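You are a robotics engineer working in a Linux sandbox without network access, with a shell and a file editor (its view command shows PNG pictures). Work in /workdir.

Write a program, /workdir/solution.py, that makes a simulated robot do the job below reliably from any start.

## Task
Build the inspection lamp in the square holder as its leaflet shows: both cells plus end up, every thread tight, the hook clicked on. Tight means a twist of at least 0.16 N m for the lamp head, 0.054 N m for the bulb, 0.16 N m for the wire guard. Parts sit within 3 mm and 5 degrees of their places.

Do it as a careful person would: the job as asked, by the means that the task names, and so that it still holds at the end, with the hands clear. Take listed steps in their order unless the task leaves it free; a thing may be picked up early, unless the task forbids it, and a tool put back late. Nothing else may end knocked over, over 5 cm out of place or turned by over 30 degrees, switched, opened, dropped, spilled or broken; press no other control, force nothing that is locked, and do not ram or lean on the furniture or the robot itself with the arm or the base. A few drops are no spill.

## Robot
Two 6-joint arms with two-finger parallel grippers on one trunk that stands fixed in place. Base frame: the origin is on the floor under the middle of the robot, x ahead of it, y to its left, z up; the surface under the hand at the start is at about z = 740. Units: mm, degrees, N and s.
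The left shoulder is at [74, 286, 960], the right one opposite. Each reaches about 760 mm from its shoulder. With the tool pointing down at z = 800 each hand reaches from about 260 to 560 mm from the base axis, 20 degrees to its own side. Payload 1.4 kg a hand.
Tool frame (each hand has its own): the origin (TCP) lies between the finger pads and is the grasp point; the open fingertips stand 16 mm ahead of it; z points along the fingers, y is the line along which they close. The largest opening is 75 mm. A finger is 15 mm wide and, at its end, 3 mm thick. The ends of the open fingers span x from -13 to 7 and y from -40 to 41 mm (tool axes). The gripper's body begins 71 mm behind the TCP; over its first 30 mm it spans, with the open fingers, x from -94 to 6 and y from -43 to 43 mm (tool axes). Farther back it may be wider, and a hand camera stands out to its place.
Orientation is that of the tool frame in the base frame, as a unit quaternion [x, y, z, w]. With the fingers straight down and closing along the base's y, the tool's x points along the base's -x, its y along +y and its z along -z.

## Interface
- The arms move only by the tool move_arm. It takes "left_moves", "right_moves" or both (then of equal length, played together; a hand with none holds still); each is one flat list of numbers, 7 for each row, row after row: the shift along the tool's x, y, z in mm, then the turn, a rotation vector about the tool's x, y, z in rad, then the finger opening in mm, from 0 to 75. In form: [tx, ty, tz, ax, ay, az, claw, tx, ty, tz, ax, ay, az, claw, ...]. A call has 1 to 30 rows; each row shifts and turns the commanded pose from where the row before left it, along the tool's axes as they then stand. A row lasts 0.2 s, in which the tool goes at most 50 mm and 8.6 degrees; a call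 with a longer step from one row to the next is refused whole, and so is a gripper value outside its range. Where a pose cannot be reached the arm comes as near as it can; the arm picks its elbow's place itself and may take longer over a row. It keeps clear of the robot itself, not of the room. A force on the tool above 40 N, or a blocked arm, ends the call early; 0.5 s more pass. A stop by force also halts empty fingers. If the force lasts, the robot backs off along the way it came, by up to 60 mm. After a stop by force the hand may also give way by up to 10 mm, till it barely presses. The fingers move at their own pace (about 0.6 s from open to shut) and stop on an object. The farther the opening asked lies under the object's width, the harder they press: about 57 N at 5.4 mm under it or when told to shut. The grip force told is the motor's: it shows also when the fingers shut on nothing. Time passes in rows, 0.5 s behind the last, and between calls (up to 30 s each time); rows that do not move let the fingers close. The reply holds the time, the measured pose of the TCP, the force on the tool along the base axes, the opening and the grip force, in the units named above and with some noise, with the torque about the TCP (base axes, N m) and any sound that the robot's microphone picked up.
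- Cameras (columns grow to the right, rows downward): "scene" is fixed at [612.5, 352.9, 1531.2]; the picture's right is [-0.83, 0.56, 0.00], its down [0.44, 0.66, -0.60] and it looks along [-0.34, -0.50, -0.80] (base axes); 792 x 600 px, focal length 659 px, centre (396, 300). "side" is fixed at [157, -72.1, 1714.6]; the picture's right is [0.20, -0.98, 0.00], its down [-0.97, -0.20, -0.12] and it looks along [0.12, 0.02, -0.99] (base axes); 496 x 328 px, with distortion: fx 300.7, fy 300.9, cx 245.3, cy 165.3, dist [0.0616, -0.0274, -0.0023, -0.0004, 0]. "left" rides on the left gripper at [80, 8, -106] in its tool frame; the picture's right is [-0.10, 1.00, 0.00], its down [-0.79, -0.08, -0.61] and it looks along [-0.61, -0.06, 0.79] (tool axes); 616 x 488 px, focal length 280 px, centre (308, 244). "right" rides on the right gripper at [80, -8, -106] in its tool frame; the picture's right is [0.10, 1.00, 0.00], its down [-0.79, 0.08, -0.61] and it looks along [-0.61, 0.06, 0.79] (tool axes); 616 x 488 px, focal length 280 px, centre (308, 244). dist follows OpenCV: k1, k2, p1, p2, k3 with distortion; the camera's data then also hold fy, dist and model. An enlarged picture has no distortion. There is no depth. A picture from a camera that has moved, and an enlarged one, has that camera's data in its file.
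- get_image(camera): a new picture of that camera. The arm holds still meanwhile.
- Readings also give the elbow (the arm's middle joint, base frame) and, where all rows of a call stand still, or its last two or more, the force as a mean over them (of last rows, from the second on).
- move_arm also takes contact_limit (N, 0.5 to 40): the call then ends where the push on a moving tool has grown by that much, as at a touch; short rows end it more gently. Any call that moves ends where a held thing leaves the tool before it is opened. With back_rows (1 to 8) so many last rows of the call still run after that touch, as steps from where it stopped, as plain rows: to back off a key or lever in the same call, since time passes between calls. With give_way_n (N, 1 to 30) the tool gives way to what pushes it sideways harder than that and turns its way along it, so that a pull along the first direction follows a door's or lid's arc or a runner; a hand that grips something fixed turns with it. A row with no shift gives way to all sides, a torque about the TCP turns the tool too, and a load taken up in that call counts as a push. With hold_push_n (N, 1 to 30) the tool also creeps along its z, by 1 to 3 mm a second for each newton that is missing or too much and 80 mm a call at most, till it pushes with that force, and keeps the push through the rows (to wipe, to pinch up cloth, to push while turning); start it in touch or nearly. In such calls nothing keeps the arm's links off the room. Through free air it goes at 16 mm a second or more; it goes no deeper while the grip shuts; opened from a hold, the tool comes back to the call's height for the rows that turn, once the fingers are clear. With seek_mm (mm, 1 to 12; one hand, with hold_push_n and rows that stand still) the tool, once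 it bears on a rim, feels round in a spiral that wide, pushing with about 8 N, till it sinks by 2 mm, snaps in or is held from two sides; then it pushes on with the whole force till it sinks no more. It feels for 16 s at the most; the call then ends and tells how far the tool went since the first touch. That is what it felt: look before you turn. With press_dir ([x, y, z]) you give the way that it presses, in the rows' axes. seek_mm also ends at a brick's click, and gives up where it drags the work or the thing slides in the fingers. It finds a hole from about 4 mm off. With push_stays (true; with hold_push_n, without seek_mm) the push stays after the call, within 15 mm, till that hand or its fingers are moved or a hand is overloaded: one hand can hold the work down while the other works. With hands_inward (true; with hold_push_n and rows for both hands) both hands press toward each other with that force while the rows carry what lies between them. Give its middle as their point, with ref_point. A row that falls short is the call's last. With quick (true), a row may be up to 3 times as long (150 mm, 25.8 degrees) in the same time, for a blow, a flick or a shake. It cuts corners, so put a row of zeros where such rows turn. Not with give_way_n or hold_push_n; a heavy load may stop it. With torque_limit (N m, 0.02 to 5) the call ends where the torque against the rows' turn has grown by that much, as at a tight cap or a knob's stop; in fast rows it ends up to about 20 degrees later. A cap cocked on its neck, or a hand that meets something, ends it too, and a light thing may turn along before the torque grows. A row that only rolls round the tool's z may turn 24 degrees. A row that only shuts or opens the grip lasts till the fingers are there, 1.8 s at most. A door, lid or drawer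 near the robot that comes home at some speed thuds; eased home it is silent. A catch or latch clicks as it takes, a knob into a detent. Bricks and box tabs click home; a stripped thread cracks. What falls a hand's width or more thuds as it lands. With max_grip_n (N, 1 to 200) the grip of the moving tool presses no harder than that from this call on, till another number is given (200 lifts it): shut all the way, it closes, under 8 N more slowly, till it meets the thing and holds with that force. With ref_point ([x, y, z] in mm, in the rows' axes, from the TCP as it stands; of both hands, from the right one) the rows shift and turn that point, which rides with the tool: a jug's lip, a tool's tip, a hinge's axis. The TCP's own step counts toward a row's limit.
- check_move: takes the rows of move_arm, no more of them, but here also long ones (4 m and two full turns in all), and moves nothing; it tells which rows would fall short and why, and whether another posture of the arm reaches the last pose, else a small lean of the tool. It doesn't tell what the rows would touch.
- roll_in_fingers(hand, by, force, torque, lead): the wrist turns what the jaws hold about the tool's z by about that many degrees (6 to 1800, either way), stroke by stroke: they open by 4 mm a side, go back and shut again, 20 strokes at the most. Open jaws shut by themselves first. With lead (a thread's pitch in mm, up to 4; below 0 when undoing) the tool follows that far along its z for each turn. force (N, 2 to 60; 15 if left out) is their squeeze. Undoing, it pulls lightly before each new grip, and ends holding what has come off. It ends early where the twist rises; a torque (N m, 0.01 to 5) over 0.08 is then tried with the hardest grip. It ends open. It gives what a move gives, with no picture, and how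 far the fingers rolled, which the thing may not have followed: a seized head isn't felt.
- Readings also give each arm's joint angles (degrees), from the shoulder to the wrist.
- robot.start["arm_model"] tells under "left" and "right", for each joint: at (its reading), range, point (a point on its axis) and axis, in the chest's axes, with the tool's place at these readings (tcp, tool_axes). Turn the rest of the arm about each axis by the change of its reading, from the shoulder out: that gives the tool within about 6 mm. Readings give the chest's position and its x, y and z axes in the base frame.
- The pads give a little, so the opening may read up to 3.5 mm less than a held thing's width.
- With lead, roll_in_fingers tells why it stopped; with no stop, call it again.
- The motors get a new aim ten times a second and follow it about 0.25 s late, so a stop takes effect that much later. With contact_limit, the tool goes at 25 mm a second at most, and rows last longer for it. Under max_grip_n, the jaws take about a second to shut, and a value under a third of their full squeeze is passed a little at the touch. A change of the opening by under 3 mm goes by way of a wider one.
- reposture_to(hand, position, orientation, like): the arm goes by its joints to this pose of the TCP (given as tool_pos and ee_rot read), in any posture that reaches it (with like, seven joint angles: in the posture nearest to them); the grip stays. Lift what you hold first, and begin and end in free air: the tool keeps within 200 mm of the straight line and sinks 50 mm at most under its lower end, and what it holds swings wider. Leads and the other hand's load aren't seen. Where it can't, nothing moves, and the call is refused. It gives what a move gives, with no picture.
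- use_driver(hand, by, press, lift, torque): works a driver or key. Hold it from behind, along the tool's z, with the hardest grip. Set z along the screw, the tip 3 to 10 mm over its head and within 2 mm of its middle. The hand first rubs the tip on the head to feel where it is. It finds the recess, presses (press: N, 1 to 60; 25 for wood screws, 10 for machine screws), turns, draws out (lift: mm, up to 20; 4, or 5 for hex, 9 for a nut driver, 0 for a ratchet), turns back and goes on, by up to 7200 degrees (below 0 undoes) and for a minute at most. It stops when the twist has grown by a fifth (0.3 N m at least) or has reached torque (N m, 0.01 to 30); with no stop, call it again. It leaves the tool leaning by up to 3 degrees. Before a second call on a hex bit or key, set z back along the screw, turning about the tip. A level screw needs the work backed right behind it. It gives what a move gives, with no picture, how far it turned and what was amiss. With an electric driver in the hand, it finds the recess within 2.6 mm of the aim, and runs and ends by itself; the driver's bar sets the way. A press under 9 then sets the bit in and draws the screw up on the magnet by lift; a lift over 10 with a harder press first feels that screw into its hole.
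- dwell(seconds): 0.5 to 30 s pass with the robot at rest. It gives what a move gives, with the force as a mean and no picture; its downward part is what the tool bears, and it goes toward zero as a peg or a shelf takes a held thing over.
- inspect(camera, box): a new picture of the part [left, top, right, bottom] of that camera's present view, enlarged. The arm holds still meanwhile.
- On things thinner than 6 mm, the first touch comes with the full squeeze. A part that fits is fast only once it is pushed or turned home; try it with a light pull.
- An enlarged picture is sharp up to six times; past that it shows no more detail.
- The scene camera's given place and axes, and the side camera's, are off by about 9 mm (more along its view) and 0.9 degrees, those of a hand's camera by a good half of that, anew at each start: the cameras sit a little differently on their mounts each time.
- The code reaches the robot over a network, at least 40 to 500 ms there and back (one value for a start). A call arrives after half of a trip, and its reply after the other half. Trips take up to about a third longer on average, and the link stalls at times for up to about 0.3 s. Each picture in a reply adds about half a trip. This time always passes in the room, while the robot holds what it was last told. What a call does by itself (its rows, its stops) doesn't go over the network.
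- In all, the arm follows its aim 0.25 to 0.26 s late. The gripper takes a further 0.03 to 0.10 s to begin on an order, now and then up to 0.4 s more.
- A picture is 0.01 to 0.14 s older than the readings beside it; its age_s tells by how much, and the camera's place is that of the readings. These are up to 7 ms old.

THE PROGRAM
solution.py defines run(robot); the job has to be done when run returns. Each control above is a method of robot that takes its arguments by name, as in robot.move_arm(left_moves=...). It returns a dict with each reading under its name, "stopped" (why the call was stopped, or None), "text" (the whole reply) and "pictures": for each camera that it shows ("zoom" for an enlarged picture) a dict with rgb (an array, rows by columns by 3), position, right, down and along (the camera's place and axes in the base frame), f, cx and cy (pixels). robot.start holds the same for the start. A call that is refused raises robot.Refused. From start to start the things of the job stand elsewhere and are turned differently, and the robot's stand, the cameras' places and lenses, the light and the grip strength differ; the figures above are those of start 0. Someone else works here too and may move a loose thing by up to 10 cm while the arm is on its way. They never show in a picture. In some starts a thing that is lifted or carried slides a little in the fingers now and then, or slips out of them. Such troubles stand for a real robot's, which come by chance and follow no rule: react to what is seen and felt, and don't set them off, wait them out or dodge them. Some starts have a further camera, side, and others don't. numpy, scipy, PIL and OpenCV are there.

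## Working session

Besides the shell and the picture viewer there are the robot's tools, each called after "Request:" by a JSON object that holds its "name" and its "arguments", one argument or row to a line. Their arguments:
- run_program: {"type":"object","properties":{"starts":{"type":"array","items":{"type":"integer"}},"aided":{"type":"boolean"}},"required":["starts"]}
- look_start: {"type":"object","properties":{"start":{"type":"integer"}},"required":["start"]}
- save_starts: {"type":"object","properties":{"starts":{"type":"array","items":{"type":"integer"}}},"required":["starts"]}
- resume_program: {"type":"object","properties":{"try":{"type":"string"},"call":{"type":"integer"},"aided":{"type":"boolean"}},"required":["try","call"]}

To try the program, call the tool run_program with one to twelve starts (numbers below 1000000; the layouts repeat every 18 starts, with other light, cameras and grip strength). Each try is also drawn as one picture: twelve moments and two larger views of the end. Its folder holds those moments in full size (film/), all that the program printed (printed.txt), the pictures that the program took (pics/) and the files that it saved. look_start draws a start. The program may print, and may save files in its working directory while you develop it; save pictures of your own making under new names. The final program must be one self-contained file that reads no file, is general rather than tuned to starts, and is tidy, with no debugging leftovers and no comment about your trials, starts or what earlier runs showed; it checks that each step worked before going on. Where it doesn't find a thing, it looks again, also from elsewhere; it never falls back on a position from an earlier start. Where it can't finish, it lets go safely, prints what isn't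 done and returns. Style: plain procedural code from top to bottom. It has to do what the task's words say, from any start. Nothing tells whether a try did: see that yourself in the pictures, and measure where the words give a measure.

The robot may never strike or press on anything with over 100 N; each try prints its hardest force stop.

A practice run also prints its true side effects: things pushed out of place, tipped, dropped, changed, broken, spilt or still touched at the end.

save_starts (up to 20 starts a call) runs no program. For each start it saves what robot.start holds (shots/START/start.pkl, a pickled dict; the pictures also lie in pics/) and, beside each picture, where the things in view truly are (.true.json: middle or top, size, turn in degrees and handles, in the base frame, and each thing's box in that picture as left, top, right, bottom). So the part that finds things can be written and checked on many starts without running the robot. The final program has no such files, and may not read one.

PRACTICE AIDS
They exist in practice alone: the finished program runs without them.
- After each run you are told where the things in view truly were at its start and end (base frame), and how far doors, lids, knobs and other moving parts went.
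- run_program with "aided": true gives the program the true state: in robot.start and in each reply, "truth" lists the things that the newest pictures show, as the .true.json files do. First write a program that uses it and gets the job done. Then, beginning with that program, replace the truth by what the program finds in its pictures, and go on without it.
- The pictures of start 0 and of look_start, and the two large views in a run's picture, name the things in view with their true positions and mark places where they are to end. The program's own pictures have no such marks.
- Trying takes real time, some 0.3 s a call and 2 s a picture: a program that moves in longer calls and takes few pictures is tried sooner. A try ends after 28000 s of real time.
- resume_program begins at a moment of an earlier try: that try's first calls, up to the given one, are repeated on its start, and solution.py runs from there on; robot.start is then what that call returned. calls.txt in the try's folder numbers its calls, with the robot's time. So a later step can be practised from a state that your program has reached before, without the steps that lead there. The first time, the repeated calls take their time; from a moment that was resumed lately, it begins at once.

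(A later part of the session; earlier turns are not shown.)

```bash
cd /workdir; cat src/d_filter.py src/e_vision.py
```

```text
# ---------------------------------------------------------------- what is where: a Kalman filter

BODY = {}
STATE = {}
SLOP = np.array([.12, .12, .12, .2, .25, .15]) * DEG


def add_body(name, parent, pose, doubt, kind=None):
    """Enter a body anew, with its pose in its parent's frame and the doubt along its own axes."""
    slot = BODY[name]['slot'] if name in BODY else len(STATE['cov']) + np.arange(len(doubt))
    STATE['cov'] = cov = np.pad(STATE['cov'], (0, max(0, slot[-1] + 1 - len(STATE['cov']))))
    cov[slot], cov[:, slot] = 0, 0
    cov[slot, slot] = np.square(doubt)
    BODY[name] = dict(parent=parent, pose=pose, slot=slot, kind=kind or name.split()[0])


def doubts(across, up, tilt, yaw):
    return np.array([across, across, up, tilt * DEG, tilt * DEG, yaw * DEG])


def loosen(name, doubt):
    slot = BODY[name]['slot']
    STATE['cov'][slot, slot] += np.square(doubt)


def true_joints(hand):
    return ARM[hand]['q'] + BODY[hand]['pose'].reshape(2, 6).sum(0)


def pose_of(name):
    if name is None:
        return np.eye(4)
    if name in HANDS:
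        return chain(name, true_joints(name))[0]
    return pose_of(BODY[name]['parent']) @ BODY[name]['pose']


def place_of(name):
    return pose_of(name)[:3, 3]


def sway(name):
    """How a body moves in the room with each number of the filter's state."""
    if name is None:
        return np.zeros((6, len(STATE['cov'])))
    J = sway(BODY[name]['parent'])
    if name in HANDS:
        _, points, axes = chain(name, true_joints(name))
        J[:, BODY[name]['slot']] += np.tile(np.c_[np.cross(points, axes), axes].T, 2)
    else:
        J[:, BODY[name]['slot']] += adjoint(pose_of(name))
    return J


def relation(base, name):
    """A body's pose in another's frame, its derivative by the state, and its covariance."""
    T = pose_of(name)
    H = adjoint(inverse(T)) @ (sway(name) - sway(base))
    return inverse(pose_of(base)) @ T, H, H @ STATE['cov'] @ H.T


def absorb(base, name, found, weight, pull=np.zeros(6)):
    """Take in a measured pose of a body in another's frame."""
    cov, total = STATE['cov'], np.zeros(len(STATE['cov']))
    for _ in range(3):
        T, H, C = relation(base, name)
        gain = cov @ H.T @ inverse(np.eye(6) + weight @ C)
        change = gain @ (weight @ (step_of(inverse(T) @ found) + H @ total) + pull) - total
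        total += change
        for key, body in BODY.items():
            part = change[body['slot']]
            body['pose'] = body['pose'] + part if key in HANDS else body['pose'] @ motion(part)
    cov = cov - gain @ weight @ H @ cov
    STATE['cov'] = (cov + cov.T) / 2


def hand_over(name, parent, doubt):
    """A body now rides on another one."""
    T, H, _ = relation(parent, name)
    through = np.eye(len(STATE['cov']))
    through[BODY[name]['slot']] = H
    STATE['cov'] = through @ STATE['cov'] @ through.T
    BODY[name].update(parent=parent, pose=T)
    loosen(name, doubt)


def note_readings(reply):
    """Keep the arms' readings. The play of the joints is known the less the farther they went."""
    for hand in HANDS:
        arm = ARM[hand]
        T = frame(reply[hand + '_tool_pos'], Rotation.from_quat(reply[hand + '_ee_rot']).as_matrix())
        q = postures(hand, T)[0]
        went = np.abs(q - arm.get('q', q)) / DEG
        keep, slot = np.exp(-went / 1.5 - went.max() / 15 - .03), BODY[hand]['slot']
        STATE['cov'][slot[6:]] *= keep[:, None]
        STATE['cov'][:, slot[6:]] *= keep
        BODY[hand]['pose'][6:] *= keep
        loosen(hand, np.r_[np.full(6, .01 * DEG * np.sqrt(went.max())), SLOP * np.sqrt(1 - keep ** 2)])
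        arm.update(q=q, read=T, opening=reply[hand + '_gripper_width'], force=np.array(reply[hand + '_contact_force']))


def camera_pose(picture):
    axes = np.c_[picture['right'], picture['down'], picture['along']]
    return frame(picture['position'], Rotation.from_matrix(axes).as_matrix())


def begin(robot):
    start = robot.start
    learn_arms(start)
    BODY.clear()
    STATE.update(robot=robot, cov=np.zeros((0, 0)), lens={})
    add_body('table', None, frame(UP * TABLE), doubts(0, 2, .05, 0))
    for hand in HANDS:
        add_body(hand, None, np.zeros(12), np.r_[np.full(6, 2 * DEG), SLOP])
        add_body('fingers ' + hand, hand, np.eye(4), doubts(.1, .1, .1, .1))
    note_readings(start)
    for camera in (*HANDS, 'scene'):
        picture = start['pictures'][camera]
        STATE['lens'][camera] = view_of(camera, picture)
        if camera in HANDS:
            ARM[camera].update(aim=ARM[camera]['read'], told=75)
            mount = inverse(ARM[camera]['read']) @ camera_pose(picture)
            add_body('camera ' + camera, camera, mount, doubts(3.2, 7, .35, .35))
        else:
            add_body('camera ' + camera, None, camera_pose(picture), doubts(6, 12, .65, .65))


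# ---------------------------------------------------------------- fitting outlines to pictures

def view_of(camera, picture):
    rgb = picture['rgb']
    return dict(camera='camera ' + camera, rgb=rgb, f=picture['f'], size=np.array(rgb.shape[1::-1]), maps={},
                centre=np.array([picture['cx'], picture['cy']]) - .5,
                tone=cv2.GaussianBlur(np.sqrt(rgb.astype(np.float32) + 8), (0, 0), .7))


def project(view, points):
    return points[..., :2] / np.maximum(points[..., 2:], 5) * view['f'] + view['centre']


def sample(image, uv):
    uv = uv.astype(np.float32)
    return cv2.remap(image, uv[..., 0], uv[..., 1], cv2.INTER_LINEAR, borderMode=cv2.BORDER_REPLICATE)


def in_picture(view, T, dots):
    """Where outline points fall, the normals there, and which of them the picture holds."""
    points = carry(T, dots[:, :3])
    uv = project(view, points)
    tangent = unit(project(view, points + dots[:, 3:6] @ T[:3, :3].T * .1) - uv + 1e-9)
    return uv, tangent[:, ::-1] * (1, -1), ((uv > 3) & (uv < view['size'] - 4)).all(1) & (points[:, 2] > 20)


def leverage(view, T, points, normals):
    """How far points go along these normals in the picture, for each small motion of their body."""
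    seen = carry(T, points)
    g = np.c_[normals, -(normals * seen[:, :2]).sum(1) / seen[:, 2]] * view['f'] / seen[:, 2:] @ T[:3, :3]
    return np.c_[g, np.cross(points, g)]


def edge_maps(view, shrink):
    """How much each pixel of the shrunk picture stands out as an edge, in eight directions."""
    if shrink not in view['maps']:
        tone = cv2.resize(view['tone'], None, fx=1 / shrink, fy=1 / shrink, interpolation=cv2.INTER_AREA)
        gx, gy = (cv2.Sobel(tone, cv2.CV_32F, i, 1 - i) / 4 for i in (1, 0))
        xx, xy, yy = ((a * b).sum(2) for a, b in ((gx, gx), (gx, gy), (gy, gy)))
        maps = []
        for a in np.arange(8) * np.pi / 8:
            c, s = float(np.cos(a)), float(np.sin(a))
            across = np.abs(c * c * xx + 2 * c * s * xy + s * s * yy)
            edge = np.tanh(np.sqrt(across) / 1.5) * (across / (xx + yy + 1e-3)) ** 2
            maps.append(cv2.GaussianBlur(edge, (0, 0), .9) - .7 * cv2.GaussianBlur(edge, (0, 0), 4))
        view['maps'][shrink] = np.array(maps)
    return view['maps'][shrink]


def direction_bins(normals):
    return np.round(np.arctan2(normals[..., 1], normals[..., 0]) * 8 / np.pi).astype(int) % 8


def guesses(view, T, C, dots, shrink, count=3):
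    """The likeliest poses within the doubt C, by sliding the outline over the picture."""
    middle = dots[:, :3].mean(0)
    G = leverage(view, T, np.array([middle, middle]), np.eye(2))
    spread = G @ C @ G.T + np.eye(2) * shrink ** 2
    gain = C @ G.T @ inverse(spread)
    reach = int(min(3.5 * np.sqrt(spread.diagonal().max()) / shrink, 90))
    shifts = np.stack(np.meshgrid(*[np.arange(-reach, reach + 1) * shrink] * 2), -1)
    unlikely = (shifts @ inverse(spread) * shifts).sum(-1)
    maps = np.pad(edge_maps(view, shrink), ((0, 0), (2 * reach,) * 2, (2 * reach,) * 2))
    values, vectors = np.linalg.eigh(C - gain @ G @ C)
    root = vectors * np.sqrt(np.abs(values))
    J = leverage(view, T, dots[:, :3], in_picture(view, T, dots)[1]) @ root / shrink
    tries = int(min(np.prod(1 + 2 * np.linalg.svd(J, compute_uv=False) / np.sqrt(len(J))), 80))
    found = []
    for z in np.r_[np.zeros((1, 6)), np.random.default_rng(0).normal(0, 1.2, (tries, 6))]:
        uv, normals, _ = in_picture(view, T @ motion(root @ z), dots)
        corner = np.round((uv + .5) / shrink - .5).astype(int) + reach
        near = ((corner >= 0) & (corner < np.array(maps.shape[:0:-1]) - 2 * reach)).all(1)
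        score = -.004 * (unlikely + z @ z)
        for k, (u, v) in zip(direction_bins(normals[near]), corner[near]):
            score += maps[k, v:v + 2 * reach + 1, u:u + 2 * reach + 1] / len(dots)
        best = np.unravel_index(score.argmax(), score.shape)
        found.append((score[best], root @ z + gain @ shifts[best]))
    return [T @ motion(step) for _, step in sorted(found, key=lambda f: -f[0])[:count]]


def nearest_edges(view, uv, normals, width):
    """The offset of the best edge across each outline point, and how clear that edge is."""
    reach = int(2 * width + 2)
    offsets = np.arange(-reach - 1, reach + 2)
    across = uv[:, None] + normals[:, None] * offsets[:, None]
    line = sum(sample(view['tone'], across + k * normals[:, None, ::-1] * (1, -1)) for k in (-1.5, 0, 1.5)) / 3
    slope = np.linalg.norm(line[:, 2:] - line[:, :-2], axis=2)
    before, here, after = slope[:, :-2], slope[:, 1:-1], slope[:, 2:]
    merit = ((here >= before) & (here > after)) * np.tanh(here / 1.5) * np.exp(-.5 * (offsets[2:-2] / width) ** 2)
    best = np.arange(len(uv)), merit.argmax(1)
    a, b, c = before[best], here[best], after[best]
    offset = offsets[2:-2][best[1]] + np.clip(.5 * (a - c) / np.minimum(a - 2 * b + c, -1e-6), -.5, .5)
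    return offset, np.clip((b - .2) / .5, 0, 1) * (merit[best] > 0)


def refine(view, prior, C, T, dots, widths):
    """Draw an outline onto the edges near it. Gives the pose, the evidence for it and the share that fits."""
    line, per_mm = dots[:, 6].astype(int), view['f'] / np.linalg.norm(carry(T, dots[:, :3].mean(0)))
    lines = (line == np.unique(line)[:, None]).astype(float)
    bias = np.hypot(dots[:, 7] * per_mm, .2)
    scatter = np.hypot(.5, .5 * bias)
    for width in widths:
        uv, normals, shown = in_picture(view, T, dots)
        offset, clear = nearest_edges(view, uv, normals, width)
        J, off, step = leverage(view, T, dots[:, :3], normals), step_of(inverse(prior) @ T), np.zeros(6)
        for _ in range(3):
            miss = (offset - J @ step) / np.hypot(.5 * width, bias)
            w = clear * shown / (1 + miss ** 2) ** 2 / (scatter ** 2 + (width - 1) ** 2)
            A = np.c_[J, offset]
            sums = lines @ (A * w[:, None])
            both = A.T @ (A * w[:, None]) - sums.T @ (sums / (lines @ w + (lines / bias ** 2).max(1))[:, None])
            weight, pull = both[:6, :6], both[:6, 6]
            step = np.linalg.solve(np.eye(6) + C @ weight, C @ pull - off)
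        T = T @ motion(step)
    fits = clear * shown * np.exp(-.5 * ((offset - J @ step) / np.hypot(.8, bias)) ** 2)
    odd = (off + step) @ np.linalg.solve(C + np.diag(doubts(.1, .1, .1, .1) ** 2), off + step)
    return dict(pose=T, weight=weight, pull=pull - weight @ step, odd=odd, shown=shown.sum(),
                share=fits.sum() / max(shown.sum(), 20))


def fit(view, shape, T, C, others=()):
    """The best fit of a shape that is expected at T in the camera's frame, or None if it is not in view."""
    per_mm = view['f'] / np.linalg.norm(T[:3, 3])
    dots = outline(shape, T, 3 / per_mm, others)
    uv, _, shown = in_picture(view, T, dots)
    if shown.sum() < 20:
        return None
    shrink = int(np.clip(np.ptp(uv[shown], axis=0).mean() / 80, 1, 4))
    dots = dots[shown][::1 + shown.sum() // 250]
    fits = [refine(view, T, C, guess, dots, (1 + shrink, 1 + shrink / 2, 1.5, 1))
            for guess in guesses(view, T, C, dots, shrink)]
    best = max(fits, key=lambda f: f['share'] - .004 * f['odd'])['pose']
    dots = outline(shape, best, 3 / per_mm, others)
    return refine(view, T, C, best, dots, (1.5, 1, 1)) if len(dots) >= 20 else None


def shape_of(name):
    body = BODY[name]
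    return fingers(ARM[body['parent']]['opening']) if body['kind'] == 'fingers' else SHAPE[body['kind']]


def in_the_way(camera, name):
    """The shapes that may hide a body from a camera, with their poses in its frame."""
    eye = inverse(pose_of(camera))
    sight, others = carry(eye, place_of(name) + 30 * UP), []
    for other, body in BODY.items():
        if other != name and (body['kind'] in SHAPE or body['kind'] == 'fingers'):
            T = eye @ pose_of(other)
            reach = 220 if body['kind'] == 'fingers' else 140
            if np.linalg.norm(np.cross(T[:3, 3], unit(sight))) < reach and T[2, 3] < sight[2] + reach:
                others.append((shape_of(other), T))
    return others


def measure(view, name, enough=.35):
    """Fit a body in a picture and, if it fits, tell the filter. Gives the share of its outline that fits."""
    T, _, C = relation(view['camera'], name)
    found = fit(view, shape_of(name), T, C, in_the_way(view['camera'], name))
    if found is None or found['odd'] > 40:
        return 0
    if found['share'] >= enough:
        absorb(view['camera'], name, found['pose'], found['weight'], found['pull'])
    return found['share']
```

```bash
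cd /workdir; cat src/g_plan.py src/h_move.py src/j_steps.py
```

```text
# ---------------------------------------------------------------- planning

# Radius and height of the upright cylinder that holds each thing.
SIZE = dict(holder=(58, 29), stand=(35, 21), handle=(25, 109), cell=(13, 50), head=(26, 36), reflector=(16, 16),
            bulb=(13, 51), globe=(19, 69), guard=(28, 87), hook=(14, 55))
# How high over its foot the fingertips take a part, its width there, and the squeeze.
GRIP = dict(handle=(70, 36.8, 25), cell=(35, 26.1, 20), head=(4, 51.4, 25), reflector=(6, 32.1, 10),
            bulb=(25, 24.9, 10), globe=(28, 37.9, 10), guard=(2.5, 55, 20), hook=(3, 23.6, 40))
TIP, PAD = np.array([7.0, 0.0, 16.0]), np.array([-1.0, 0.0, 7.0])
SHELF = (152, 890)


def kind_of(name):
    return BODY[name]['kind']


def opening_for(name):
    return min(75, GRIP[kind_of(name)][1] + 24)


def grip_pose(name, foot, heading, tilt):
    """The tool's pose for holding an upright part whose foot is at this place."""
    axes = leaning(heading, tilt)
    return frame(foot + UP * (GRIP[kind_of(name)][0] + axes[2] @ (PAD - TIP)) - axes @ PAD, axes)


def backed(T, distance):
    return T @ frame(-distance * UP)


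def held_by(hand):
    return next((name for name, body in BODY.items() if body['parent'] == hand and body['kind'] in SIZE), None)


def hand_balls(opening, load=None):
    """Balls that cover the hand and its load, in the tool's frame: x, y, z and radius."""
    finger = [(4, 1.5, 13, 3), (-6, 1.5, 13, 3), (1, 3, -6, 6), (-18, 3, -6, 6), (-3, 7, -30, 10), (-33, 7, -30, 10),
              (-7, 14, -58, 14), (-40, 14, -58, 14), (-75, 14, -62, 14)]
    balls = [(x, side * (y + opening / 2), z, r) for x, y, z, r in finger for side in (-1, 1)]
    balls += [(x, y, -78, 18) for x in (-10, -42, -74) for y in (-27, 0, 27)]
    balls += [(-44, 0, -120, 32), (-44, 0, -178, 62), (15, 0, -122, 14), (45, 0, -122, 14), (88, 0, -121, 27)]
    if load:
        radius, height = SIZE[kind_of(load)]
        ring = [(x, y, z) for x, y in arc(0, 0, radius - 3, radius - 3, 0, 315, 8) for z in (3, height / 2)]
        balls += [(*point, 4) for point in carry(BODY[load]['pose'], ring)]
    return np.array(balls)


def obstacles(skip=()):
    """The things that stand about, as x, y, radius and top."""
    rows = [(*place_of(name)[:2], SIZE[body['kind']][0], place_of(name)[2] + SIZE[body['kind']][1])
            for name, body in BODY.items() if body['kind'] in SIZE and body['parent'] not in HANDS and name not in skip]
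    return np.array(rows + [(0, 0, 100, 2000)])


def gap(out, above):
    return np.where((out > 0) & (above > 0), np.hypot(out, above), np.maximum(out, above))


def room(hand, poses, balls, things):
    """For each pose, the least distance to the things and the robot's shelf, and the joints' least reserve."""
    q, found = postures(hand, poses)
    joints, read = chain(hand, q)[1], q - BODY[hand]['pose'][:6]
    reserve = np.minimum(read - ARM[hand]['range'][:, 0], ARM[hand]['range'][:, 1] - read).min(-1) / DEG
    reserve = np.where(found, np.minimum(reserve, read[..., 2] / DEG - 15), -99)
    forearm = np.stack([joints[..., 3, :], .3 * joints[..., 2, :] + .7 * joints[..., 3, :]], -1)
    free, radii = np.inf, np.r_[balls[:, 3], 48, 42]
    for T, cylinders in ((poses, things), (chain(hand, read)[0], things[-1:])):
        x, y, z = np.moveaxis(np.concatenate([T[..., :3, :3] @ balls[:, :3].T + T[..., :3, 3:], forearm], -1), -2, 0)
        out = np.hypot(x[..., None] - cylinders[:, 0], y[..., None] - cylinders[:, 1]) - cylinders[:, 2]
        gaps = np.minimum(gap(out, z[..., None] - cylinders[:, 3]).min(-1), gap(x - SHELF[0], z - SHELF[1]))
        free = np.minimum(free, (gaps - radii).min(-1))
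    return free, reserve


def outward(hand, place):
    out = place - ARM[hand]['points'][0]
    return np.arctan2(out[1], out[0])


def ease(hand, poses, balls, things):
    """A mark for each row of poses: under 0 where it cannot be done, 1 where there is room to spare."""
    free, reserve = room(hand, np.array(poses), balls, things)
    return np.minimum(np.minimum((free - 3) / 20, (reserve - 2) / 8), 1).min(-1)


def route(hand, goal, opening, skip=()):
    """Poses along a short way to the goal that keeps clear of everything."""
    start = aimed(hand)
    balls, things = hand_balls(opening, held_by(hand)), obstacles(skip)
    stops = [start, goal] + [raised(T, up) for T in (start, goal) for up in (30, 70, 120, 180)]
    stops += [raised(backed(T, back), up) for T in (start, goal) for back, up in ((50, 0), (100, 0), (100, 60))]
    facing = heading_of(goal)
    for bearing in np.arange(-30, 80, 20) * DEG * np.sign(-ARM[hand]['points'][0, 1]):
        for out, height in ((290, 960), (380, 900), (380, 1020), (460, 930), (460, 1010)):
            place = ARM[hand]['points'][0] * (1, 1, 0) + spin(bearing) @ (out, 0, height)
            stops.append(frame(place, spin(bearing - facing) @ goal[:3, :3]))
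    free, reserve = room(hand, np.array(stops), balls, things)
    least_free, least_reserve = min(8, free[:2].min() - 2), min(2, reserve[:2].min() - 1)
    cost = np.array([[np.linalg.norm((A - B)[:3] * (60, 60, 60, 1)) + 10 for A in stops] for B in stops])
    cost[:, (free < least_free) | (reserve < least_reserve)] = np.inf
    legs = {}
    while reserve[1] > 0:
        length, before = dijkstra(cost, indices=0, return_predecessors=True)
        if np.isinf(length[1]):
            break
        way = [1]
        while way[0]:
            way.insert(0, before[way[0]])
        untried = [leg for leg in zip(way, way[1:]) if leg not in legs]
        if not untried:
            return np.concatenate([legs[leg] for leg in zip(way, way[1:])])
        for i, j in untried:
            legs[i, j] = between(stops[i], stops[j], 20)
            leg_free, leg_reserve = room(hand, legs[i, j], balls, things)
            blocked = leg_free.min() < least_free or leg_reserve.min() < least_reserve
            cost[i, j] += np.inf if blocked else 4 * np.maximum(0, 35 - leg_free).sum()
    raise Trouble(f'no clear way for the {hand} hand')


SWINGS = np.arange(-90, 91, 10) * DEG


def ease_at(hand, name, foot, tilt, skip, rise):
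    """The mark of each heading for taking or leaving a part at this place."""
    holds = [grip_pose(name, foot, heading, tilt) for heading in outward(hand, foot) + SWINGS]
    ways = [[T, backed(T, 30), backed(T, 60), raised(T, rise)] for T in holds]
    return ease(hand, ways, hand_balls(opening_for(name)), obstacles([name, *skip]))


def swing_range(marks, middle):
    """The first and last of the headings that can be swung through from one of them."""
    blocked = np.flatnonzero(np.r_[True, (marks < .3) | (np.abs(SWINGS) > 61 * DEG), True]) - 1
    return min(blocked[blocked <= middle].max() + 1, middle), max(blocked[blocked >= middle].min() - 1, middle)


def plan_transfer(name, foot, rise, skip, yaw=None, screwed=False):
    """The hand, tilt and headings that best take a part from where it is to this place."""
    source, options = pose_of(name), []
    turn = np.arctan2(source[1, 0], source[0, 0])
    for hand in HANDS:
        picks, puts = outward(hand, source[:3, 3]) + SWINGS, outward(hand, foot) + SWINGS
        for tilt in np.arange(35 if name == 'guard' else 10, 46, 5) * DEG:
            take = ease_at(hand, name, source[:3, 3], tilt, [BODY[name]['parent']], 25)
            give = ease_at(hand, name, foot, tilt, skip, rise)
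            if name == 'hook':
                take = np.minimum(take, 2 * np.abs(np.cos(picks - turn)) - .6)
            mark = np.minimum.outer(take, give)
            if yaw is not None:
                amiss = (turn + puts - picks[:, None] - yaw + 45 * DEG) % (90 * DEG) - 45 * DEG
                mark = np.where(np.abs(amiss) <= 5.01 * DEG, mark, -1)
            merit = mark + .1 * (take[:, None] + give) - .1 * SWINGS[:, None] ** 2 - .2 * SWINGS ** 2
            i, j = np.unravel_index(np.where(mark > 0, merit, -9).argmax(), mark.shape)
            first, last = swing_range(ease_at(hand, name, foot, tilt, skip, 12), j) if screwed else (0, 12)
            if mark[i, j] > 0 and last - first >= 4:
                bonus = .06 * (last - first) - abs(tilt / DEG - 25) / 200 + .12 * (hand == STATE.get('busy'))
                options.append((merit[i, j] + bonus, dict(hand=hand, tilt=tilt, pick=picks[i], put=puts[j],
                                                          swing=(puts[last], puts[first]))))
    return max(options, key=lambda option: option[0])[1] if options else None


# ---------------------------------------------------------------- moving and looking

FRICTION = np.array([.17, .4, -.35, .37, .25, .2]) * DEG


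def play(hand, poses, opening=None, shake=0, **options):
    """Run the tool through these true poses. Shaking the joints keeps their friction from holding them back."""
    arm = ARM[hand]
    openings = np.broadcast_to(arm['told'] if opening is None else opening, len(poses))
    q = postures(hand, np.array(poses))[0] - BODY[hand]['pose'].reshape(2, 6).sum(0)
    aims = chain(hand, q + np.outer(shake * (-1) ** np.arange(len(q)), FRICTION))[0]
    for first in range(0, len(aims), 30):
        rows = []
        for aim, arm['told'] in zip(aims[first:first + 30], openings[first:]):
            rows += [*step_of(inverse(arm['aim']) @ aim).round(6).tolist(), float(arm['told'])]
            arm['aim'] = aim
        reply = STATE['robot'].move_arm(**{hand + '_moves': rows}, **options)
        note_readings(reply)
        if reply['stopped'] or 'out of reach' in reply['text']:
            arm['aim'] = arm['read']
            if reply['stopped'] and ('torque_limit' in options or 'contact_limit' in options):
                break
            raise Trouble(f"the {hand} arm stopped: {reply['stopped'] or 'out of reach'}")
    return reply


def aimed(hand):
    """The true pose that the hand was last sent to."""
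    return chain(hand, postures(hand, ARM[hand]['aim'])[0] + BODY[hand]['pose'].reshape(2, 6).sum(0))[0]


def glide(hand, goal, opening=None, stride=8, **options):
    return play(hand, between(aimed(hand), goal, stride), opening, **options)


def settle(hand, goal):
    """Go the last bit to a goal in free air, and learn how far the arm rests from its aim."""
    arm, way = ARM[hand], list(between(aimed(hand), goal, 5, 2 * DEG))
    way += [goal] * max(6, 12 - len(way))
    play(hand, way, shake=np.minimum(np.arange(len(way))[::-1] * .22, 2.4))
    arm['aim'] = arm['aim'] @ motion(.7 * step_of(inverse(arm['aim']) @ arm['read']))


def travel(hand, goal, opening=None, skip=()):
    width = GRIP[kind_of(held_by(hand))][1] if held_by(hand) else max(opening or 0, ARM[hand]['opening'])
    play(hand, [*route(hand, goal, width, skip), goal], opening)


def grip(hand, opening, force=200):
    return play(hand, [aimed(hand)], opening, max_grip_n=force)


def snap(camera, points=None, margin=0):
    """A picture of a camera's whole view, or enlarged to these points; None if they lie outside it."""
    robot, lens = STATE['robot'], STATE['lens'][camera]
    if points is None:
        return view_of(camera, robot.get_image(camera=camera)['pictures'][camera])
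    seen = carry(inverse(pose_of('camera ' + camera)), points)
    uv = project(lens, seen)
    pad = margin * lens['f'] / max(seen[:, 2].mean(), 50)
    low, high = np.maximum(uv.min(0) - pad, 0), np.minimum(uv.max(0) + pad, lens['size'])
    if (high - low < 8).any():
        return None
    half = lens['size'] / 2 * np.clip(((high - low) / lens['size']).max(), 1 / 6, 1)
    middle = np.clip((low + high) / 2, half, lens['size'] - half)
    box = np.r_[middle - half, middle + half].round().astype(int).tolist()
    return view_of(camera, robot.inspect(camera=camera, box=box)['pictures']['zoom'])


def bounds(name, low=0, high=999):
    """Points round a body, or round its stretch between two heights."""
    radius, height = SIZE[kind_of(name)]
    return carry(pose_of(name), [(x, y, z) for x, y in arc(0, 0, radius, radius, 0, 315, 8)
                                 for z in (max(low, 0), min(high, height))])


def look(camera, names, points=None):
    """Measure these bodies in one enlarged picture. Gives the share of each outline that fits."""
    points = np.vstack([bounds(name) for name in names]) if points is None else points
    doubt = max(np.sqrt(relation('camera ' + camera, name)[2][:2, :2].trace()) for name in names)
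    view = snap(camera, points, 3 + 2 * doubt)
    return [measure(view, name) if view else 0 for name in names]


# ---------------------------------------------------------------- the steps

ORDER = ('handle', 'cell 1', 'cell 2', 'head', 'reflector', 'bulb', 'globe', 'guard', 'hook')
# What each part goes onto and, over that one's foot, the heights of the part's foot: where it clears all,
# where it meets the narrow place, where it has got in far enough to be let go, and where it ends.
FIT = {'handle': ('holder', 28.7, 28.7, 5, 5), 'cell 1': ('handle', 108.6, 108.6, 77, 8),
       'cell 2': ('handle', 108.6, 108.6, 77, 58), 'head': ('handle', 108.6, 108.6, 106, 99.5),
       'reflector': ('head', 35.6, 35.6, 24, 21.7), 'bulb': ('head', 37.7, 35.6, 29, 22),
       'globe': ('head', 74, 37.7, 21.7, 21.7), 'guard': ('head', 92, 28.6, 26, 21.7),
       'hook': ('guard', 86.8, 86.8, 83, 79.7)}
SQUEEZE = dict(head=8, bulb=4, guard=8)


def park(hand):
    side = np.sign(ARM[hand]['points'][0, 1])
    travel(hand, frame((290, side * 450, 980), leaning(side * 30 * DEG, 10 * DEG)), 75)


def take_turn(hand):
    if STATE.get('busy') not in (None, hand):
        park(STATE['busy'])
    STATE['busy'] = hand


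def lamp():
    """The holder and what is built on it."""
    return ['holder'] + [name for name in ORDER if BODY[name]['parent'] not in ('table', *HANDS)]


def yaw_doubt(name, doubt):
    return doubt if name in ('handle', 'guard', 'hook') else 0


def rest_on(name, base, height, doubt):
    """A part now stands in the middle of another."""
    yaw = step_of(relation(base, name)[0])[5]
    add_body(name, base, frame(UP * height, spin(yaw)), doubt)


def rocked(tilt):
    """The lamp has been touched and may stand otherwise in its holder."""
    if BODY['handle']['parent'] == 'holder':
        rest_on('handle', 'holder', FIT['handle'][4], doubts(.5, .2, tilt, 1.2))


def pick(name, plan):
    hand, heading, tilt = plan['hand'], plan['pick'], plan['tilt']
    take_turn(hand)
    travel(hand, backed(grip_pose(name, place_of(name), heading, tilt), 60), opening_for(name))
    for short in (7, 0, 0, 0):
        if look(hand, [name])[0] < .35:
            raise Trouble(f'the {name} is not where it was')
        goal = grip_pose(name, place_of(name) + UP * short, heading, tilt)
        if not short and np.linalg.norm(place_of(hand) - goal[:3, 3]) < 1.8:
            break
        settle(hand, goal)
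    grip(hand, 0, GRIP[kind_of(name)][2])
    hand_over(name, hand, doubts(1.5, 1, 2, yaw_doubt(name, 3)))
    glide(hand, raised(aimed(hand), 25))
    if look(hand, [name])[0] < .35:
        raise Trouble(f'the {name} is not in the hand')


def over(name, base, height, heading):
    """The tool's pose that has its load upright on the axis of the base, at this height."""
    B, tool = pose_of(base) @ frame(UP * height), inverse(BODY[name]['pose'])
    yaw = heading - heading_of(B @ tool)
    if name == 'handle':
        yaw = np.round(yaw / (90 * DEG)) * 90 * DEG
    return B @ frame(axes=spin(yaw)) @ tool


def offset(name):
    """How far a part is from the axis of what it goes onto, and how high over that one's foot."""
    x, y, z = relation(FIT[name][0], name)[0][:3, 3]
    return np.hypot(x, y), z


def look_at_joint(camera, name):
    base, _, mouth, _, _ = FIT[name]
    below = [base] + (['handle'] if base == 'head' else [])
    return look(camera, [name] + below, np.r_[bounds(name), bounds(base, mouth - 36)])


def jiggle(hand, name, height, heading, radius):
    """Lower the load with a small circling and shaking, so that it finds its way in."""
    goal = over(name, FIT[name][0], height, heading)
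    start = raised(goal, aimed(hand)[2, 3] - goal[2, 3])
    way = between(start, goal, max(.55, (start - goal)[2, 3] / 28))
    fade = np.minimum(1, np.arange(len(way))[::-1] / 4)
    way[:, :2, 3] += radius * fade[:, None] * np.array([spin(k * 50 * DEG)[:2, 0] for k in range(len(way))])
    play(hand, way, shake=1.8 * fade)


def insert(name, plan):
    hand, heading = plan['hand'], plan['put']
    base, clear, mouth, inside, _ = FIT[name]
    travel(hand, over(name, base, clear + 18, heading))
    loosen(name, doubts(1.5, 1.5, 2, 0))
    if look_at_joint(hand, name)[0] < .35:
        raise Trouble(f'the {name} is not in the hand')
    if clear > mouth + 5:
        settle(hand, over(name, base, clear + 3, heading))
        look_at_joint(hand, name)
    for attempt in range(6):
        for _ in range(4):
            settle(hand, over(name, base, mouth + 5, heading))
            loosen(name, doubts(.1, .1, .1, 0))
            look_at_joint(hand, name)
            if offset(name)[0] < 1.5:
                break
        jiggle(hand, name, max(inside - 5, mouth - 10), heading, .3 + .3 * attempt)
        if inside < mouth - 6 and offset(name)[1] < mouth - 3:
            jiggle(hand, name, inside - (4 if FIT[name][4] > inside - 1 else 0), heading, .3)
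        rocked(.8)
        loosen(name, doubts(.5, .5, 1, 0))
        look_at_joint(hand, name)
        if offset(name)[1] < min(inside + 3, (inside + mouth) / 2):
            return
        glide(hand, raised(aimed(hand), mouth + 9 - max(inside - 5, mouth - 10)), stride=4)
        rocked(.15)
    raise Trouble(f'the {name} does not go in')


def let_go(hand, name, height):
    grip(hand, opening_for(name))
    rest_on(name, FIT[name][0], height, doubts(.3, .5, .3, yaw_doubt(name, 2)))
    rocked(.15)


def stroke(hand, name, plan, squeeze, **options):
    """Swing the open hand back, grip the part and turn it clockwise."""
    foot, (first, last) = place_of(name), plan['swing']
    now = heading_of(aimed(hand))
    back = np.linspace(now, first, 2 + int(abs(first - now) / (8.3 * DEG)))[1:]
    forth = np.linspace(first, last, 2 + int((first - last) / (8.3 * DEG)))
    play(hand, [grip_pose(name, foot + UP * 1.5, heading, plan['tilt']) for heading in back], opening_for(name))
    grip(hand, 0, squeeze)
    return play(hand, [grip_pose(name, foot - UP * 2.5, heading, plan['tilt']) for heading in forth], **options)
```

```bash
cd /workdir/dev; cat mk.sh dbg.py pp.py q6.py q7.py q8.py t14.py m.py tab.py
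```

```text
#!/bin/sh
cd /workdir; cat src/*.py > dev/core.py; cat dev/core.py dev/dbg.py > dev/lib.py
if [ -n "$1" ]; then cd dev; cat lib.py "$@" > ../solution.py; fi
np.set_printoptions(precision=2,suppress=True,linewidth=200)
def overlay(view,name=None,im=None,col=(255,0,255),shape=None,T=None,others=None):
    im=view['rgb'].copy() if im is None else im
    if T is None: T=relation(view['camera'],name)[0]
    if shape is None: shape=shape_of(name);others=in_the_way(view['camera'],name)
    dots=outline(shape,T,4*np.linalg.norm(T[:3,3])/view['f'],others or ())
    uv,_,ok=in_picture(view,T,dots)
    for u,v in np.round(uv[ok]).astype(int): im[v,u]=col
    return im
KEY={'lamp handle':'handle','dry cell':'cell','lamp head':'head','reflector':'reflector','bulb':'bulb','lamp globe':'globe','wire guard':'guard','swivel hook':'hook'}
import pickle,os,sys,time
DEV=dict(calls=0,pic=0,verbose=1)
class Spy:
    def __init__(s,r): s.r=r;s.start=r.start;s.Refused=r.Refused
    def __getattr__(s,n):
        def f(**k):
            r=getattr(s.r,n)(**k);DEV['calls']+=1;DEV['last']=r
            if r.get('truth'): DEV['truth']=r['truth']
            if 'time_s' in r: DEV['t']=r['time_s']
            snd=[l for l in r['text'].split('\n') if not l.startswith(('left_','right_','chest','time_s','left joints','right joints','truth'))]
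            if n not in('inspect','get_image') and snd and any(snd): say('  text:',' | '.join(snd)[:300])
            return r
        return f
def say(*a): print(f"[{DEV['calls']}]",*a)
_measure=measure
def measure(view,name,*a,**k):
    before=relation(view['camera'],name)[0];pre=pickle.dumps(BODY);r=_measure(view,name,*a,**k)
    if 'n' not in view: DEV['pic']+=1;view['n']=DEV['calls'];view['dbg']=view['rgb'].copy();view['log']=[]
    after=relation(view['camera'],name)[0]
    d=step_of(inverse(before)@after)*[1,1,1,57.3,57.3,57.3]
    if DEV['verbose']: say('   see',view['camera'][7:],name,'%.2f'%r,'moved',d.round(1))
    overlay(view,name,view['dbg'],(255,0,255) if r>=.35 else (255,255,0))
    view['log'].append((name,r,pre))
    if DEV.get('save',1):
        cv2.imwrite('v%04d.jpg'%view['n'],view['dbg'][:,:,::-1],[1,92])
    return r
_snap=snap
def snap(camera,*a,**k):
    view=_snap(camera,*a,**k)
    if view is not None and DEV.get('save',1):
        pickle.dump(dict(png=cv2.imencode('.png',view['rgb'])[1],f=view['f'],centre=view['centre'],camera=camera,BODY=BODY,ARM=ARM,cov=STATE['cov'].astype(np.float64),truth=DEV.get('truth')),open('s%04d.pkl'%DEV['calls'],'wb'))
    return view
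def keep(tag):
    say('CHECKPOINT',tag)
    pickle.dump((BODY,ARM,{k:v for k,v in STATE.items() if k!='robot'},DEV['calls']),open('ck_%s.pkl'%tag,'wb'))
def restore(robot,run,tag):
    b,a,s,c=pickle.load(open(f'/workdir/runs/{run}/ck_{tag}.pkl','rb'));BODY.update(b);ARM.update(a);STATE.update(s,robot=Spy(robot));DEV['calls']=c
def load_view(fn):
    d=pickle.load(open(fn,'rb'));BODY.clear();BODY.update(d['BODY']);ARM.update(d['ARM']);STATE['cov']=d['cov'];DEV['truth']=d['truth']
    return view_of(d['camera'],dict(rgb=cv2.imdecode(d['png'],1),f=d['f'],cx=d['centre'][0]+.5,cy=d['centre'][1]+.5))
def true_of(*names):
    return [(KEY[t['name']],t['centre'],t['foot_top_z'],t.get('tilt'),t['yaw']) for t in DEV['truth'] if KEY.get(t['name']) in names]
def from_truth(robot):
    n=0
    for t in robot.start['truth']:
        k=KEY.get(t['name'])
        if k:
            if k=='cell': n+=1
            add_body(k if k!='cell' else f'cell {n}','table',frame([*t['centre'][:2],t['foot_top_z'][0]-740],spin(t['yaw']*DEG)),doubts(1,.1,.1,2 if k in('handle','guard','hook') else 0))
        if t['name']=='red scrap tray':
            add_body('holder','table',frame([t['centre'][0]+100,t['centre'][1]-358,0]),doubts(3,.1,.1,1))
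            add_body('stand','table',frame([t['centre'][0]-5,t['centre'][1]-448,0]),doubts(5,.1,.1,1))
_print=print
def print(*a,**k):
    with open('log.txt','a') as f: _print(*a,**k,file=f)
    if DEV.get('echo',1): _print(*a,**k)
DEV['echo']=0
DEV['echo']=0
def on_table(): return [n for n,b in BODY.items() if b['parent']=='table']
def rel(base,name):
    T,_,C=relation(base,name);R=T[:3,:3]
    return 'at %s tilt %s sd %s'%(T[:3,3].round(2),(R[:2,2]/DEG).round(1),np.sqrt((R@C[:3,:3]@R.T).diagonal()).round(2))
def tr(*n): return ' '.join('%s%s z%s t%s y%s'%(a,b[:2],c[0],d,e) for a,b,c,d,e in true_of(*n))
_laj=look_at_joint
def look_at_joint(camera,name):
    r=_laj(camera,name);say('joint',camera,name,np.round(r,2),rel(FIT[name][0],name),'|',tr(kind_of(name)) if name[:4]!='cell' else '');return r
_jig=jiggle
def jiggle(hand,name,height,heading,radius):
    _jig(hand,name,height,heading,radius);say('jiggle to',height,rel(FIT[name][0],name)[:48],ARM[hand]['force'])
_grip=grip
def grip(hand,opening,force=200):
    r=_grip(hand,opening,force)
    if not opening and DEV.get('sg',1): say('gripped',ARM[hand]['opening'],r[hand+'_gripper_force'])
    return r
def setup(robot):
    begin(Spy(robot));from_truth(robot);DEV['verbose']=0
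    for h in HANDS:
        v=snap(h,carry(pose_of(h),[(7,-55,-30),(7,55,-30),(7,0,16),(-30,0,-20)]),12);print(h,measure(v,'fingers '+h))
    for h in HANDS: park(h)
    v=snap('scene');print([(n,round(float(measure(v,n,.45)),2)) for n in on_table()])
    for h in HANDS:
        s=1 if h=='left' else -1
        hx,hy,_=place_of('holder')
        for dx,dy,z,dh,t in((-60,s*130,960,-10,25),(-20,s*40,930,25,35)):
            p=np.array([min(hx+dx,430),hy+dy,z]);travel(h,frame(p,leaning(outward(h,p)+s*dh*DEG,t*DEG)))
            v=snap(h)
            for n in sorted(on_table(),key=lambda n:n not in('holder','handle','head')): measure(v,n,.45)
        park(h)
    keep('survey');DEV['verbose']=1
import traceback
def report(hand,r,k,name):
    say('STROKE',k,'Mz',r[hand+'_torque'][2],'head %.0f'%(heading_of(pose_of(hand))/DEG),'F',r[hand+'_contact_force'],'w',ARM[hand]['opening'],r[hand+'_gripper_force'],'STOP' if r['stopped'] else '')
LIM=dict(head=.1,bulb=.03,guard=.1)
def screw(name,plan):
    hand=plan['hand'];base=FIT[name][0];DEV['sg']=0
    P=frame(place_of(name));A=aimed(hand);a=plan['swing'][1]-heading_of(A)
    grip(hand,0,SQUEEZE[name])
    r=play(hand,[P@frame(axes=spin(x))@inverse(P)@A for x in np.linspace(0,a,2+int(abs(a)/(7*DEG)))[1:]],torque_limit=LIM[name]);report(hand,r,'first',name)
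    let_go(hand,name,offset(name)[1]);last=None;still=0;squeeze=SQUEEZE[name];ladder=None
    for k in range(40):
        rocked(.15);rest_on(name,base,offset(name)[1]-(.5 if not still else 0),doubts(.1,.7,.15,yaw_doubt(name,30)))
        look(hand,[name,'handle','holder'] if name=='head' else [name,'head','handle'],np.r_[bounds(name),bounds('handle',20 if name=='head' else 80)])
        t=true_of(name);y=t[0][4] if t else None;say('   after',rel(base,name),tr(name))
        if last is not None and y is not None and abs((y-last+180)%360-180)<8: still+=1
        last=y
        if still>=1:
            if ladder is None: ladder=list(DEV['ladder'][name])
            if not ladder: break
            squeeze=ladder.pop(0)
            m=np.mean(plan['swing']);p=dict(plan,swing=(m+8*DEG,m-8*DEG))
            try:
                r=stroke(hand,name,p,squeeze);r=play(hand,[aimed(hand)]*4);report(hand,r,(k,squeeze),name)
            except Trouble as e: say('T',e)
            grip(hand,opening_for(name));r=play(hand,[aimed(hand)]*4);report(hand,r,'open',name)
        else:
            r=stroke(hand,name,plan,squeeze,torque_limit=LIM[name]);report(hand,r,(k,squeeze),name);grip(hand,opening_for(name))
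    DEV['sg']=1
def one(name):
    base,clear,mouth,inside,seat=FIT[name]
    plan=plan_transfer(name,carry(pose_of(base),UP*seat if name[:4]!='cell' else UP*inside),clear+18-(seat if name[:4]!='cell' else inside),lamp(),0 if name=='handle' else None,name in SQUEEZE)
    say('=====',name,plan['hand'],np.array([plan['tilt'],plan['pick'],plan['put'],*plan['swing']])/DEG,'t',DEV['t'],place_of(name))
    hand=plan['hand'];pick(name,plan)
    try: insert(name,plan)
    except Trouble as e:
        say('TROUBLE',e)
        if 'go in' not in str(e): raise
        jiggle(hand,name,inside-5,plan['put'],.5)
    if name in SQUEEZE: screw(name,plan)
    else:
        if name=='hook':
            for j in range(10):
                r=glide(hand,raised(aimed(hand),-4),stride=1.5);say('push',rel(base,name)[:48],ARM[hand]['force'])
                if 'click' in r['text']: break
            look_at_joint(hand,name);glide(hand,raised(aimed(hand),4*j+6),stride=3)
        let_go(hand,name,seat)
    glide(hand,backed(aimed(hand),60))
    if name[:4]!='cell': look_at_joint(hand,name);look_at_joint('scene',name)
    keep(name.replace(' ',''))
def refind(name):
    hand=STATE['busy'];say('LOST',name,'hand at',place_of(hand),'part would be',place_of(name),'w',ARM[hand]['opening'])
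    BODY[name]['parent']='table';BODY[name]['pose']=frame((0,0,0))
    grip(hand,75);glide(hand,raised(aimed(hand),20));park(hand);STATE['busy']=None
    snap('scene');say('NOW',tr(kind_of(name)))
    c=[t for t in true_of(kind_of(name)) if t[2][0]<742 and all(np.hypot(*(place_of(o)[:2]-t[1][:2]))>15 for o in on_table() if o!=name)]
    if not c or (c[0][3] or 0)>10: raise RuntimeError('not upright')
    add_body(name,'table',frame([*c[0][1][:2],0],spin(c[0][4]*DEG)),doubts(1.5,.1,.1,yaw_doubt(name,2)))
def run(robot):
    try:
        setup(robot)
        k=int(abs(robot.start['left_tool_pos'][0])*10)%3;say('variant',k)
        DEV['ladder']=[dict(head=(8,14),bulb=(4,6),guard=(8,14,22,35,60)),dict(head=(8,14,22,35,60),bulb=(4,6),guard=(8,14)),dict(head=(8,14),bulb=(4,6,9,14,22,35),guard=(8,14))][k]
        for name in ORDER:
            for att in range(3):
                try: one(name);break
                except Trouble as e:
                    say('TROUBLE',e)
                    if 'left the tool' in str(e) or 'not where' in str(e): refind(name)
                    else: raise
        park(STATE['busy']);look('scene',lamp());say(tr(*KEY.values()))
    except Exception: say(traceback.format_exc()[-600:])
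import traceback
PATCHES=[(x,y) for x in (300,520) for y in (-230,0,230)]
def run(robot):
  try:
    begin(Spy(robot));DEV['verbose']=0;DEV['save']=0;rec=[];rd=[]
    global note_readings,view_of
    _nr=note_readings
    def note_readings(r):
        _nr(r);rec.append(('read',{k:v for k,v in r.items() if k.startswith(('left_','right_'))}))
    def shoot(cam,tag,pts=None,m=0):
        v=snap(cam,pts,m)
        if v: rec.append(('pic',cam,tag,cv2.imencode('.png',v['rgb'])[1],v['f'],v['centre'],DEV.get('truth')))
        return v
    def scan(cam):
        shoot(cam,'whole')
        for x,y in PATCHES:
            shoot(cam,(x,y),np.array([(x+i,y+j,z) for i in(-135,135) for j in(-140,140) for z in(740,800)]))
    for h in HANDS:
        measure(shoot(h,'fingers',carry(pose_of(h),[(7,-55,-30),(7,55,-30),(7,0,16),(-30,0,-20)]),12),'fingers '+h)
    for h in HANDS: park(h)
    scan('scene')
    for h in HANDS:
        s=1 if h=='left' else -1
        for x,y,z,hd,t in((300,140,970,0,8),(440,110,950,-10,22)):
            travel(h,frame((x,s*y,z),leaning(s*hd*DEG,t*DEG)));scan(h)
        park(h)
    st={k:v for k,v in robot.start.items()}
    pickle.dump((st,rec),open('rec.pkl','wb'))
    if int(abs(robot.start['left_tool_pos'][0])*10)%4==0:
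      res=[]
      for h,hs in (('left',(-60,-90,-110,-135,-160)),('right',(60,90,130))):
        for hd in hs:
          for t in (-10,10,30,50):
            def ok(x):
                T=frame((x,30,778),leaning(hd*DEG,t*DEG));A=ARM[h]['aim'];W=raised(T,0);W[0,3]=330;W[2,3]=800
                r=robot.check_move(**{h+'_moves':[float(v) for a,b in((A,W),(W,T)) for v in [*step_of(inverse(a)@b),50]]})
                return 'every row is in reach' in r['text'],T,r['text']
            lo,hi=150,310
            for _ in range(7):
                m=(lo+hi)/2
                if ok(m)[0]: hi=m
                else: lo=m
            _,T,tx=ok(lo);f,r=room(h,T[None],hand_balls(50),obstacles())
            say(h,hd,t,'x',round(hi),'model free %.0f reserve %.0f'%(f[0],r[0]),tx[:150].replace('\n',' '))
  except Exception: say(traceback.format_exc()[-900:])
def run(robot):
    begin(Spy(robot));DEV['save']=0;res=[]
    for h in HANDS: park(h)
    for h,y in (('left',40),('right',20),('right',-200)):
        for z in (762,782):
          for sw in (-60,-30,0,30,60):
            for t in (-35,-20,-5,10):
              def ok(x):
                hd=outward(h,np.array([200,y,0]))+sw*DEG
                T=frame((x,y,z),leaning(hd,t*DEG));A=ARM[h]['aim'];W=frame((290,y,800),leaning(hd,max(t,-5)*DEG));V=frame((330,y,900),leaning(outward(h,np.array([330,y,0])),.2))
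                r=robot.check_move(**{h+'_moves':[float(v) for a,b in((A,V),(V,W),(W,T)) for v in [*step_of(inverse(a)@b),50]]})
                return 'every row is in reach' in r['text'],T,r['text']
              lo,hi=140,268
              for _ in range(6):
                m=(lo+hi)/2
                if ok(m)[0]: hi=m
                else: lo=m
              _,T,tx=ok(lo);res.append((h,y,z,sw,t,hi,T,tx))
    pickle.dump(res,open('res.pkl','wb'))
    for h,y in (('left',140),):
        travel(h,frame((300,y,990),leaning(-100*DEG,15*DEG)));snap(h)
    snap('scene')
from lib import *
import sys
class R: pass
def load(s):
    r=R();r.start=pickle.load(open(f'/workdir/shots/{s}/start.pkl','rb'));import json,glob
    seen={}
    for f in glob.glob(f'/workdir/shots/{s}/pics/*.true.json'):
        d=json.load(open(f));d=d if isinstance(d,list) else d.get('things',d)
        for t in d: seen[(t['name'],tuple(t['centre']) if 'centre' in t else 0)]=t
    r.start['truth']=list(seen.values());begin(r);from_truth(r)
if __name__=='__main__':
  for s in range(18):
    load(s);out=[]
    for name in ORDER:
        if name not in BODY: out.append(name+' missing');continue
        p=place_of(name)
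        if p[0]<270:
            best=[]
            for hand in HANDS:
                for tilt in range(-10,51,5):
                    hs=outward(hand,p)+np.arange(-130,131,5)*DEG
                    ways=[[T,backed(T,30),backed(T,60),raised(T,25)] for T in [grip_pose(name,p,h,tilt*DEG) for h in hs]]
                    f,r=room(hand,np.array(ways),hand_balls(opening_for(name)),obstacles([name]));f=f.min(1);r=r.min(1)
                    m=np.where(r>3,f,-99);i=m.argmax();best.append((round(m[i]),hand,tilt,round(hs[i]/DEG),round((hs[i]-outward(hand,p))/DEG),round(r[i])))
            _p=[sorted([b for b in best if b[1]==h])[-1] for h in HANDS]
            sys.stdout.write(f'{s} {name} {p[:2]} {_p}\n')
        BODY[name]['pose']=frame(place_of('holder')-UP*740)
    if out: sys.stdout.write(f'{s} {out}\n')
#!/usr/bin/env python3
# m.py run n1 n2 ... : montage of overlays
import sys,glob,cv2
from mont import mont
run=glob.glob('/workdir/runs/'+sys.argv[1]+'*')[0]
ims=[]
for n in sys.argv[2:]:
    im=cv2.imread(f'{run}/v{int(n):04d}.jpg');im=cv2.resize(im,(616,488),interpolation=cv2.INTER_AREA);cv2.putText(im,n,(5,20),0,.7,(255,255,255),2);ims.append(im)
c=1 if len(ims)==1 else 2 if len(ims)<=4 else 3 if len(ims)<=9 else 4
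mont(ims,'a.png',c,{1:1,2:.9,3:.7,4:.55}[c],rgb=False)
import json,glob,pickle,numpy as np
names=['lamp handle','dry cell','lamp head','reflector','bulb','lamp globe','wire guard','swivel hook','lamp leaflet','red scrap tray']
for s in range(18):
    T={}
    for f in glob.glob(f'shots/{s}/pics/*.true.json'):
        for t in json.load(open(f))['things']:
            T[(t['name'],tuple(t['centre']))]=t
    d=pickle.load(open(f'shots/{s}/start.pkl','rb'))
    print('S',s,'L',d['left_tool_pos'],'R',d['right_tool_pos'],'chest',d['chest position'],list(d['pictures']),'scene',d['pictures']['scene']['position'],d['pictures']['scene']['f'],d['pictures']['left']['f'],d['pictures']['left']['rgb'].shape, 'dist' in d['pictures']['scene'],'dist' in d['pictures']['left'])
    print('   ',' | '.join(f"{k[0].split()[-1]} {int(k[1][0])},{int(k[1][1])},{int(k[1][2])} y{int(t['yaw'])}"+(f" t{t['tilt']}" if t['tilt'] else '') for n in names for k,t in T.items() if k[0]==n))
```

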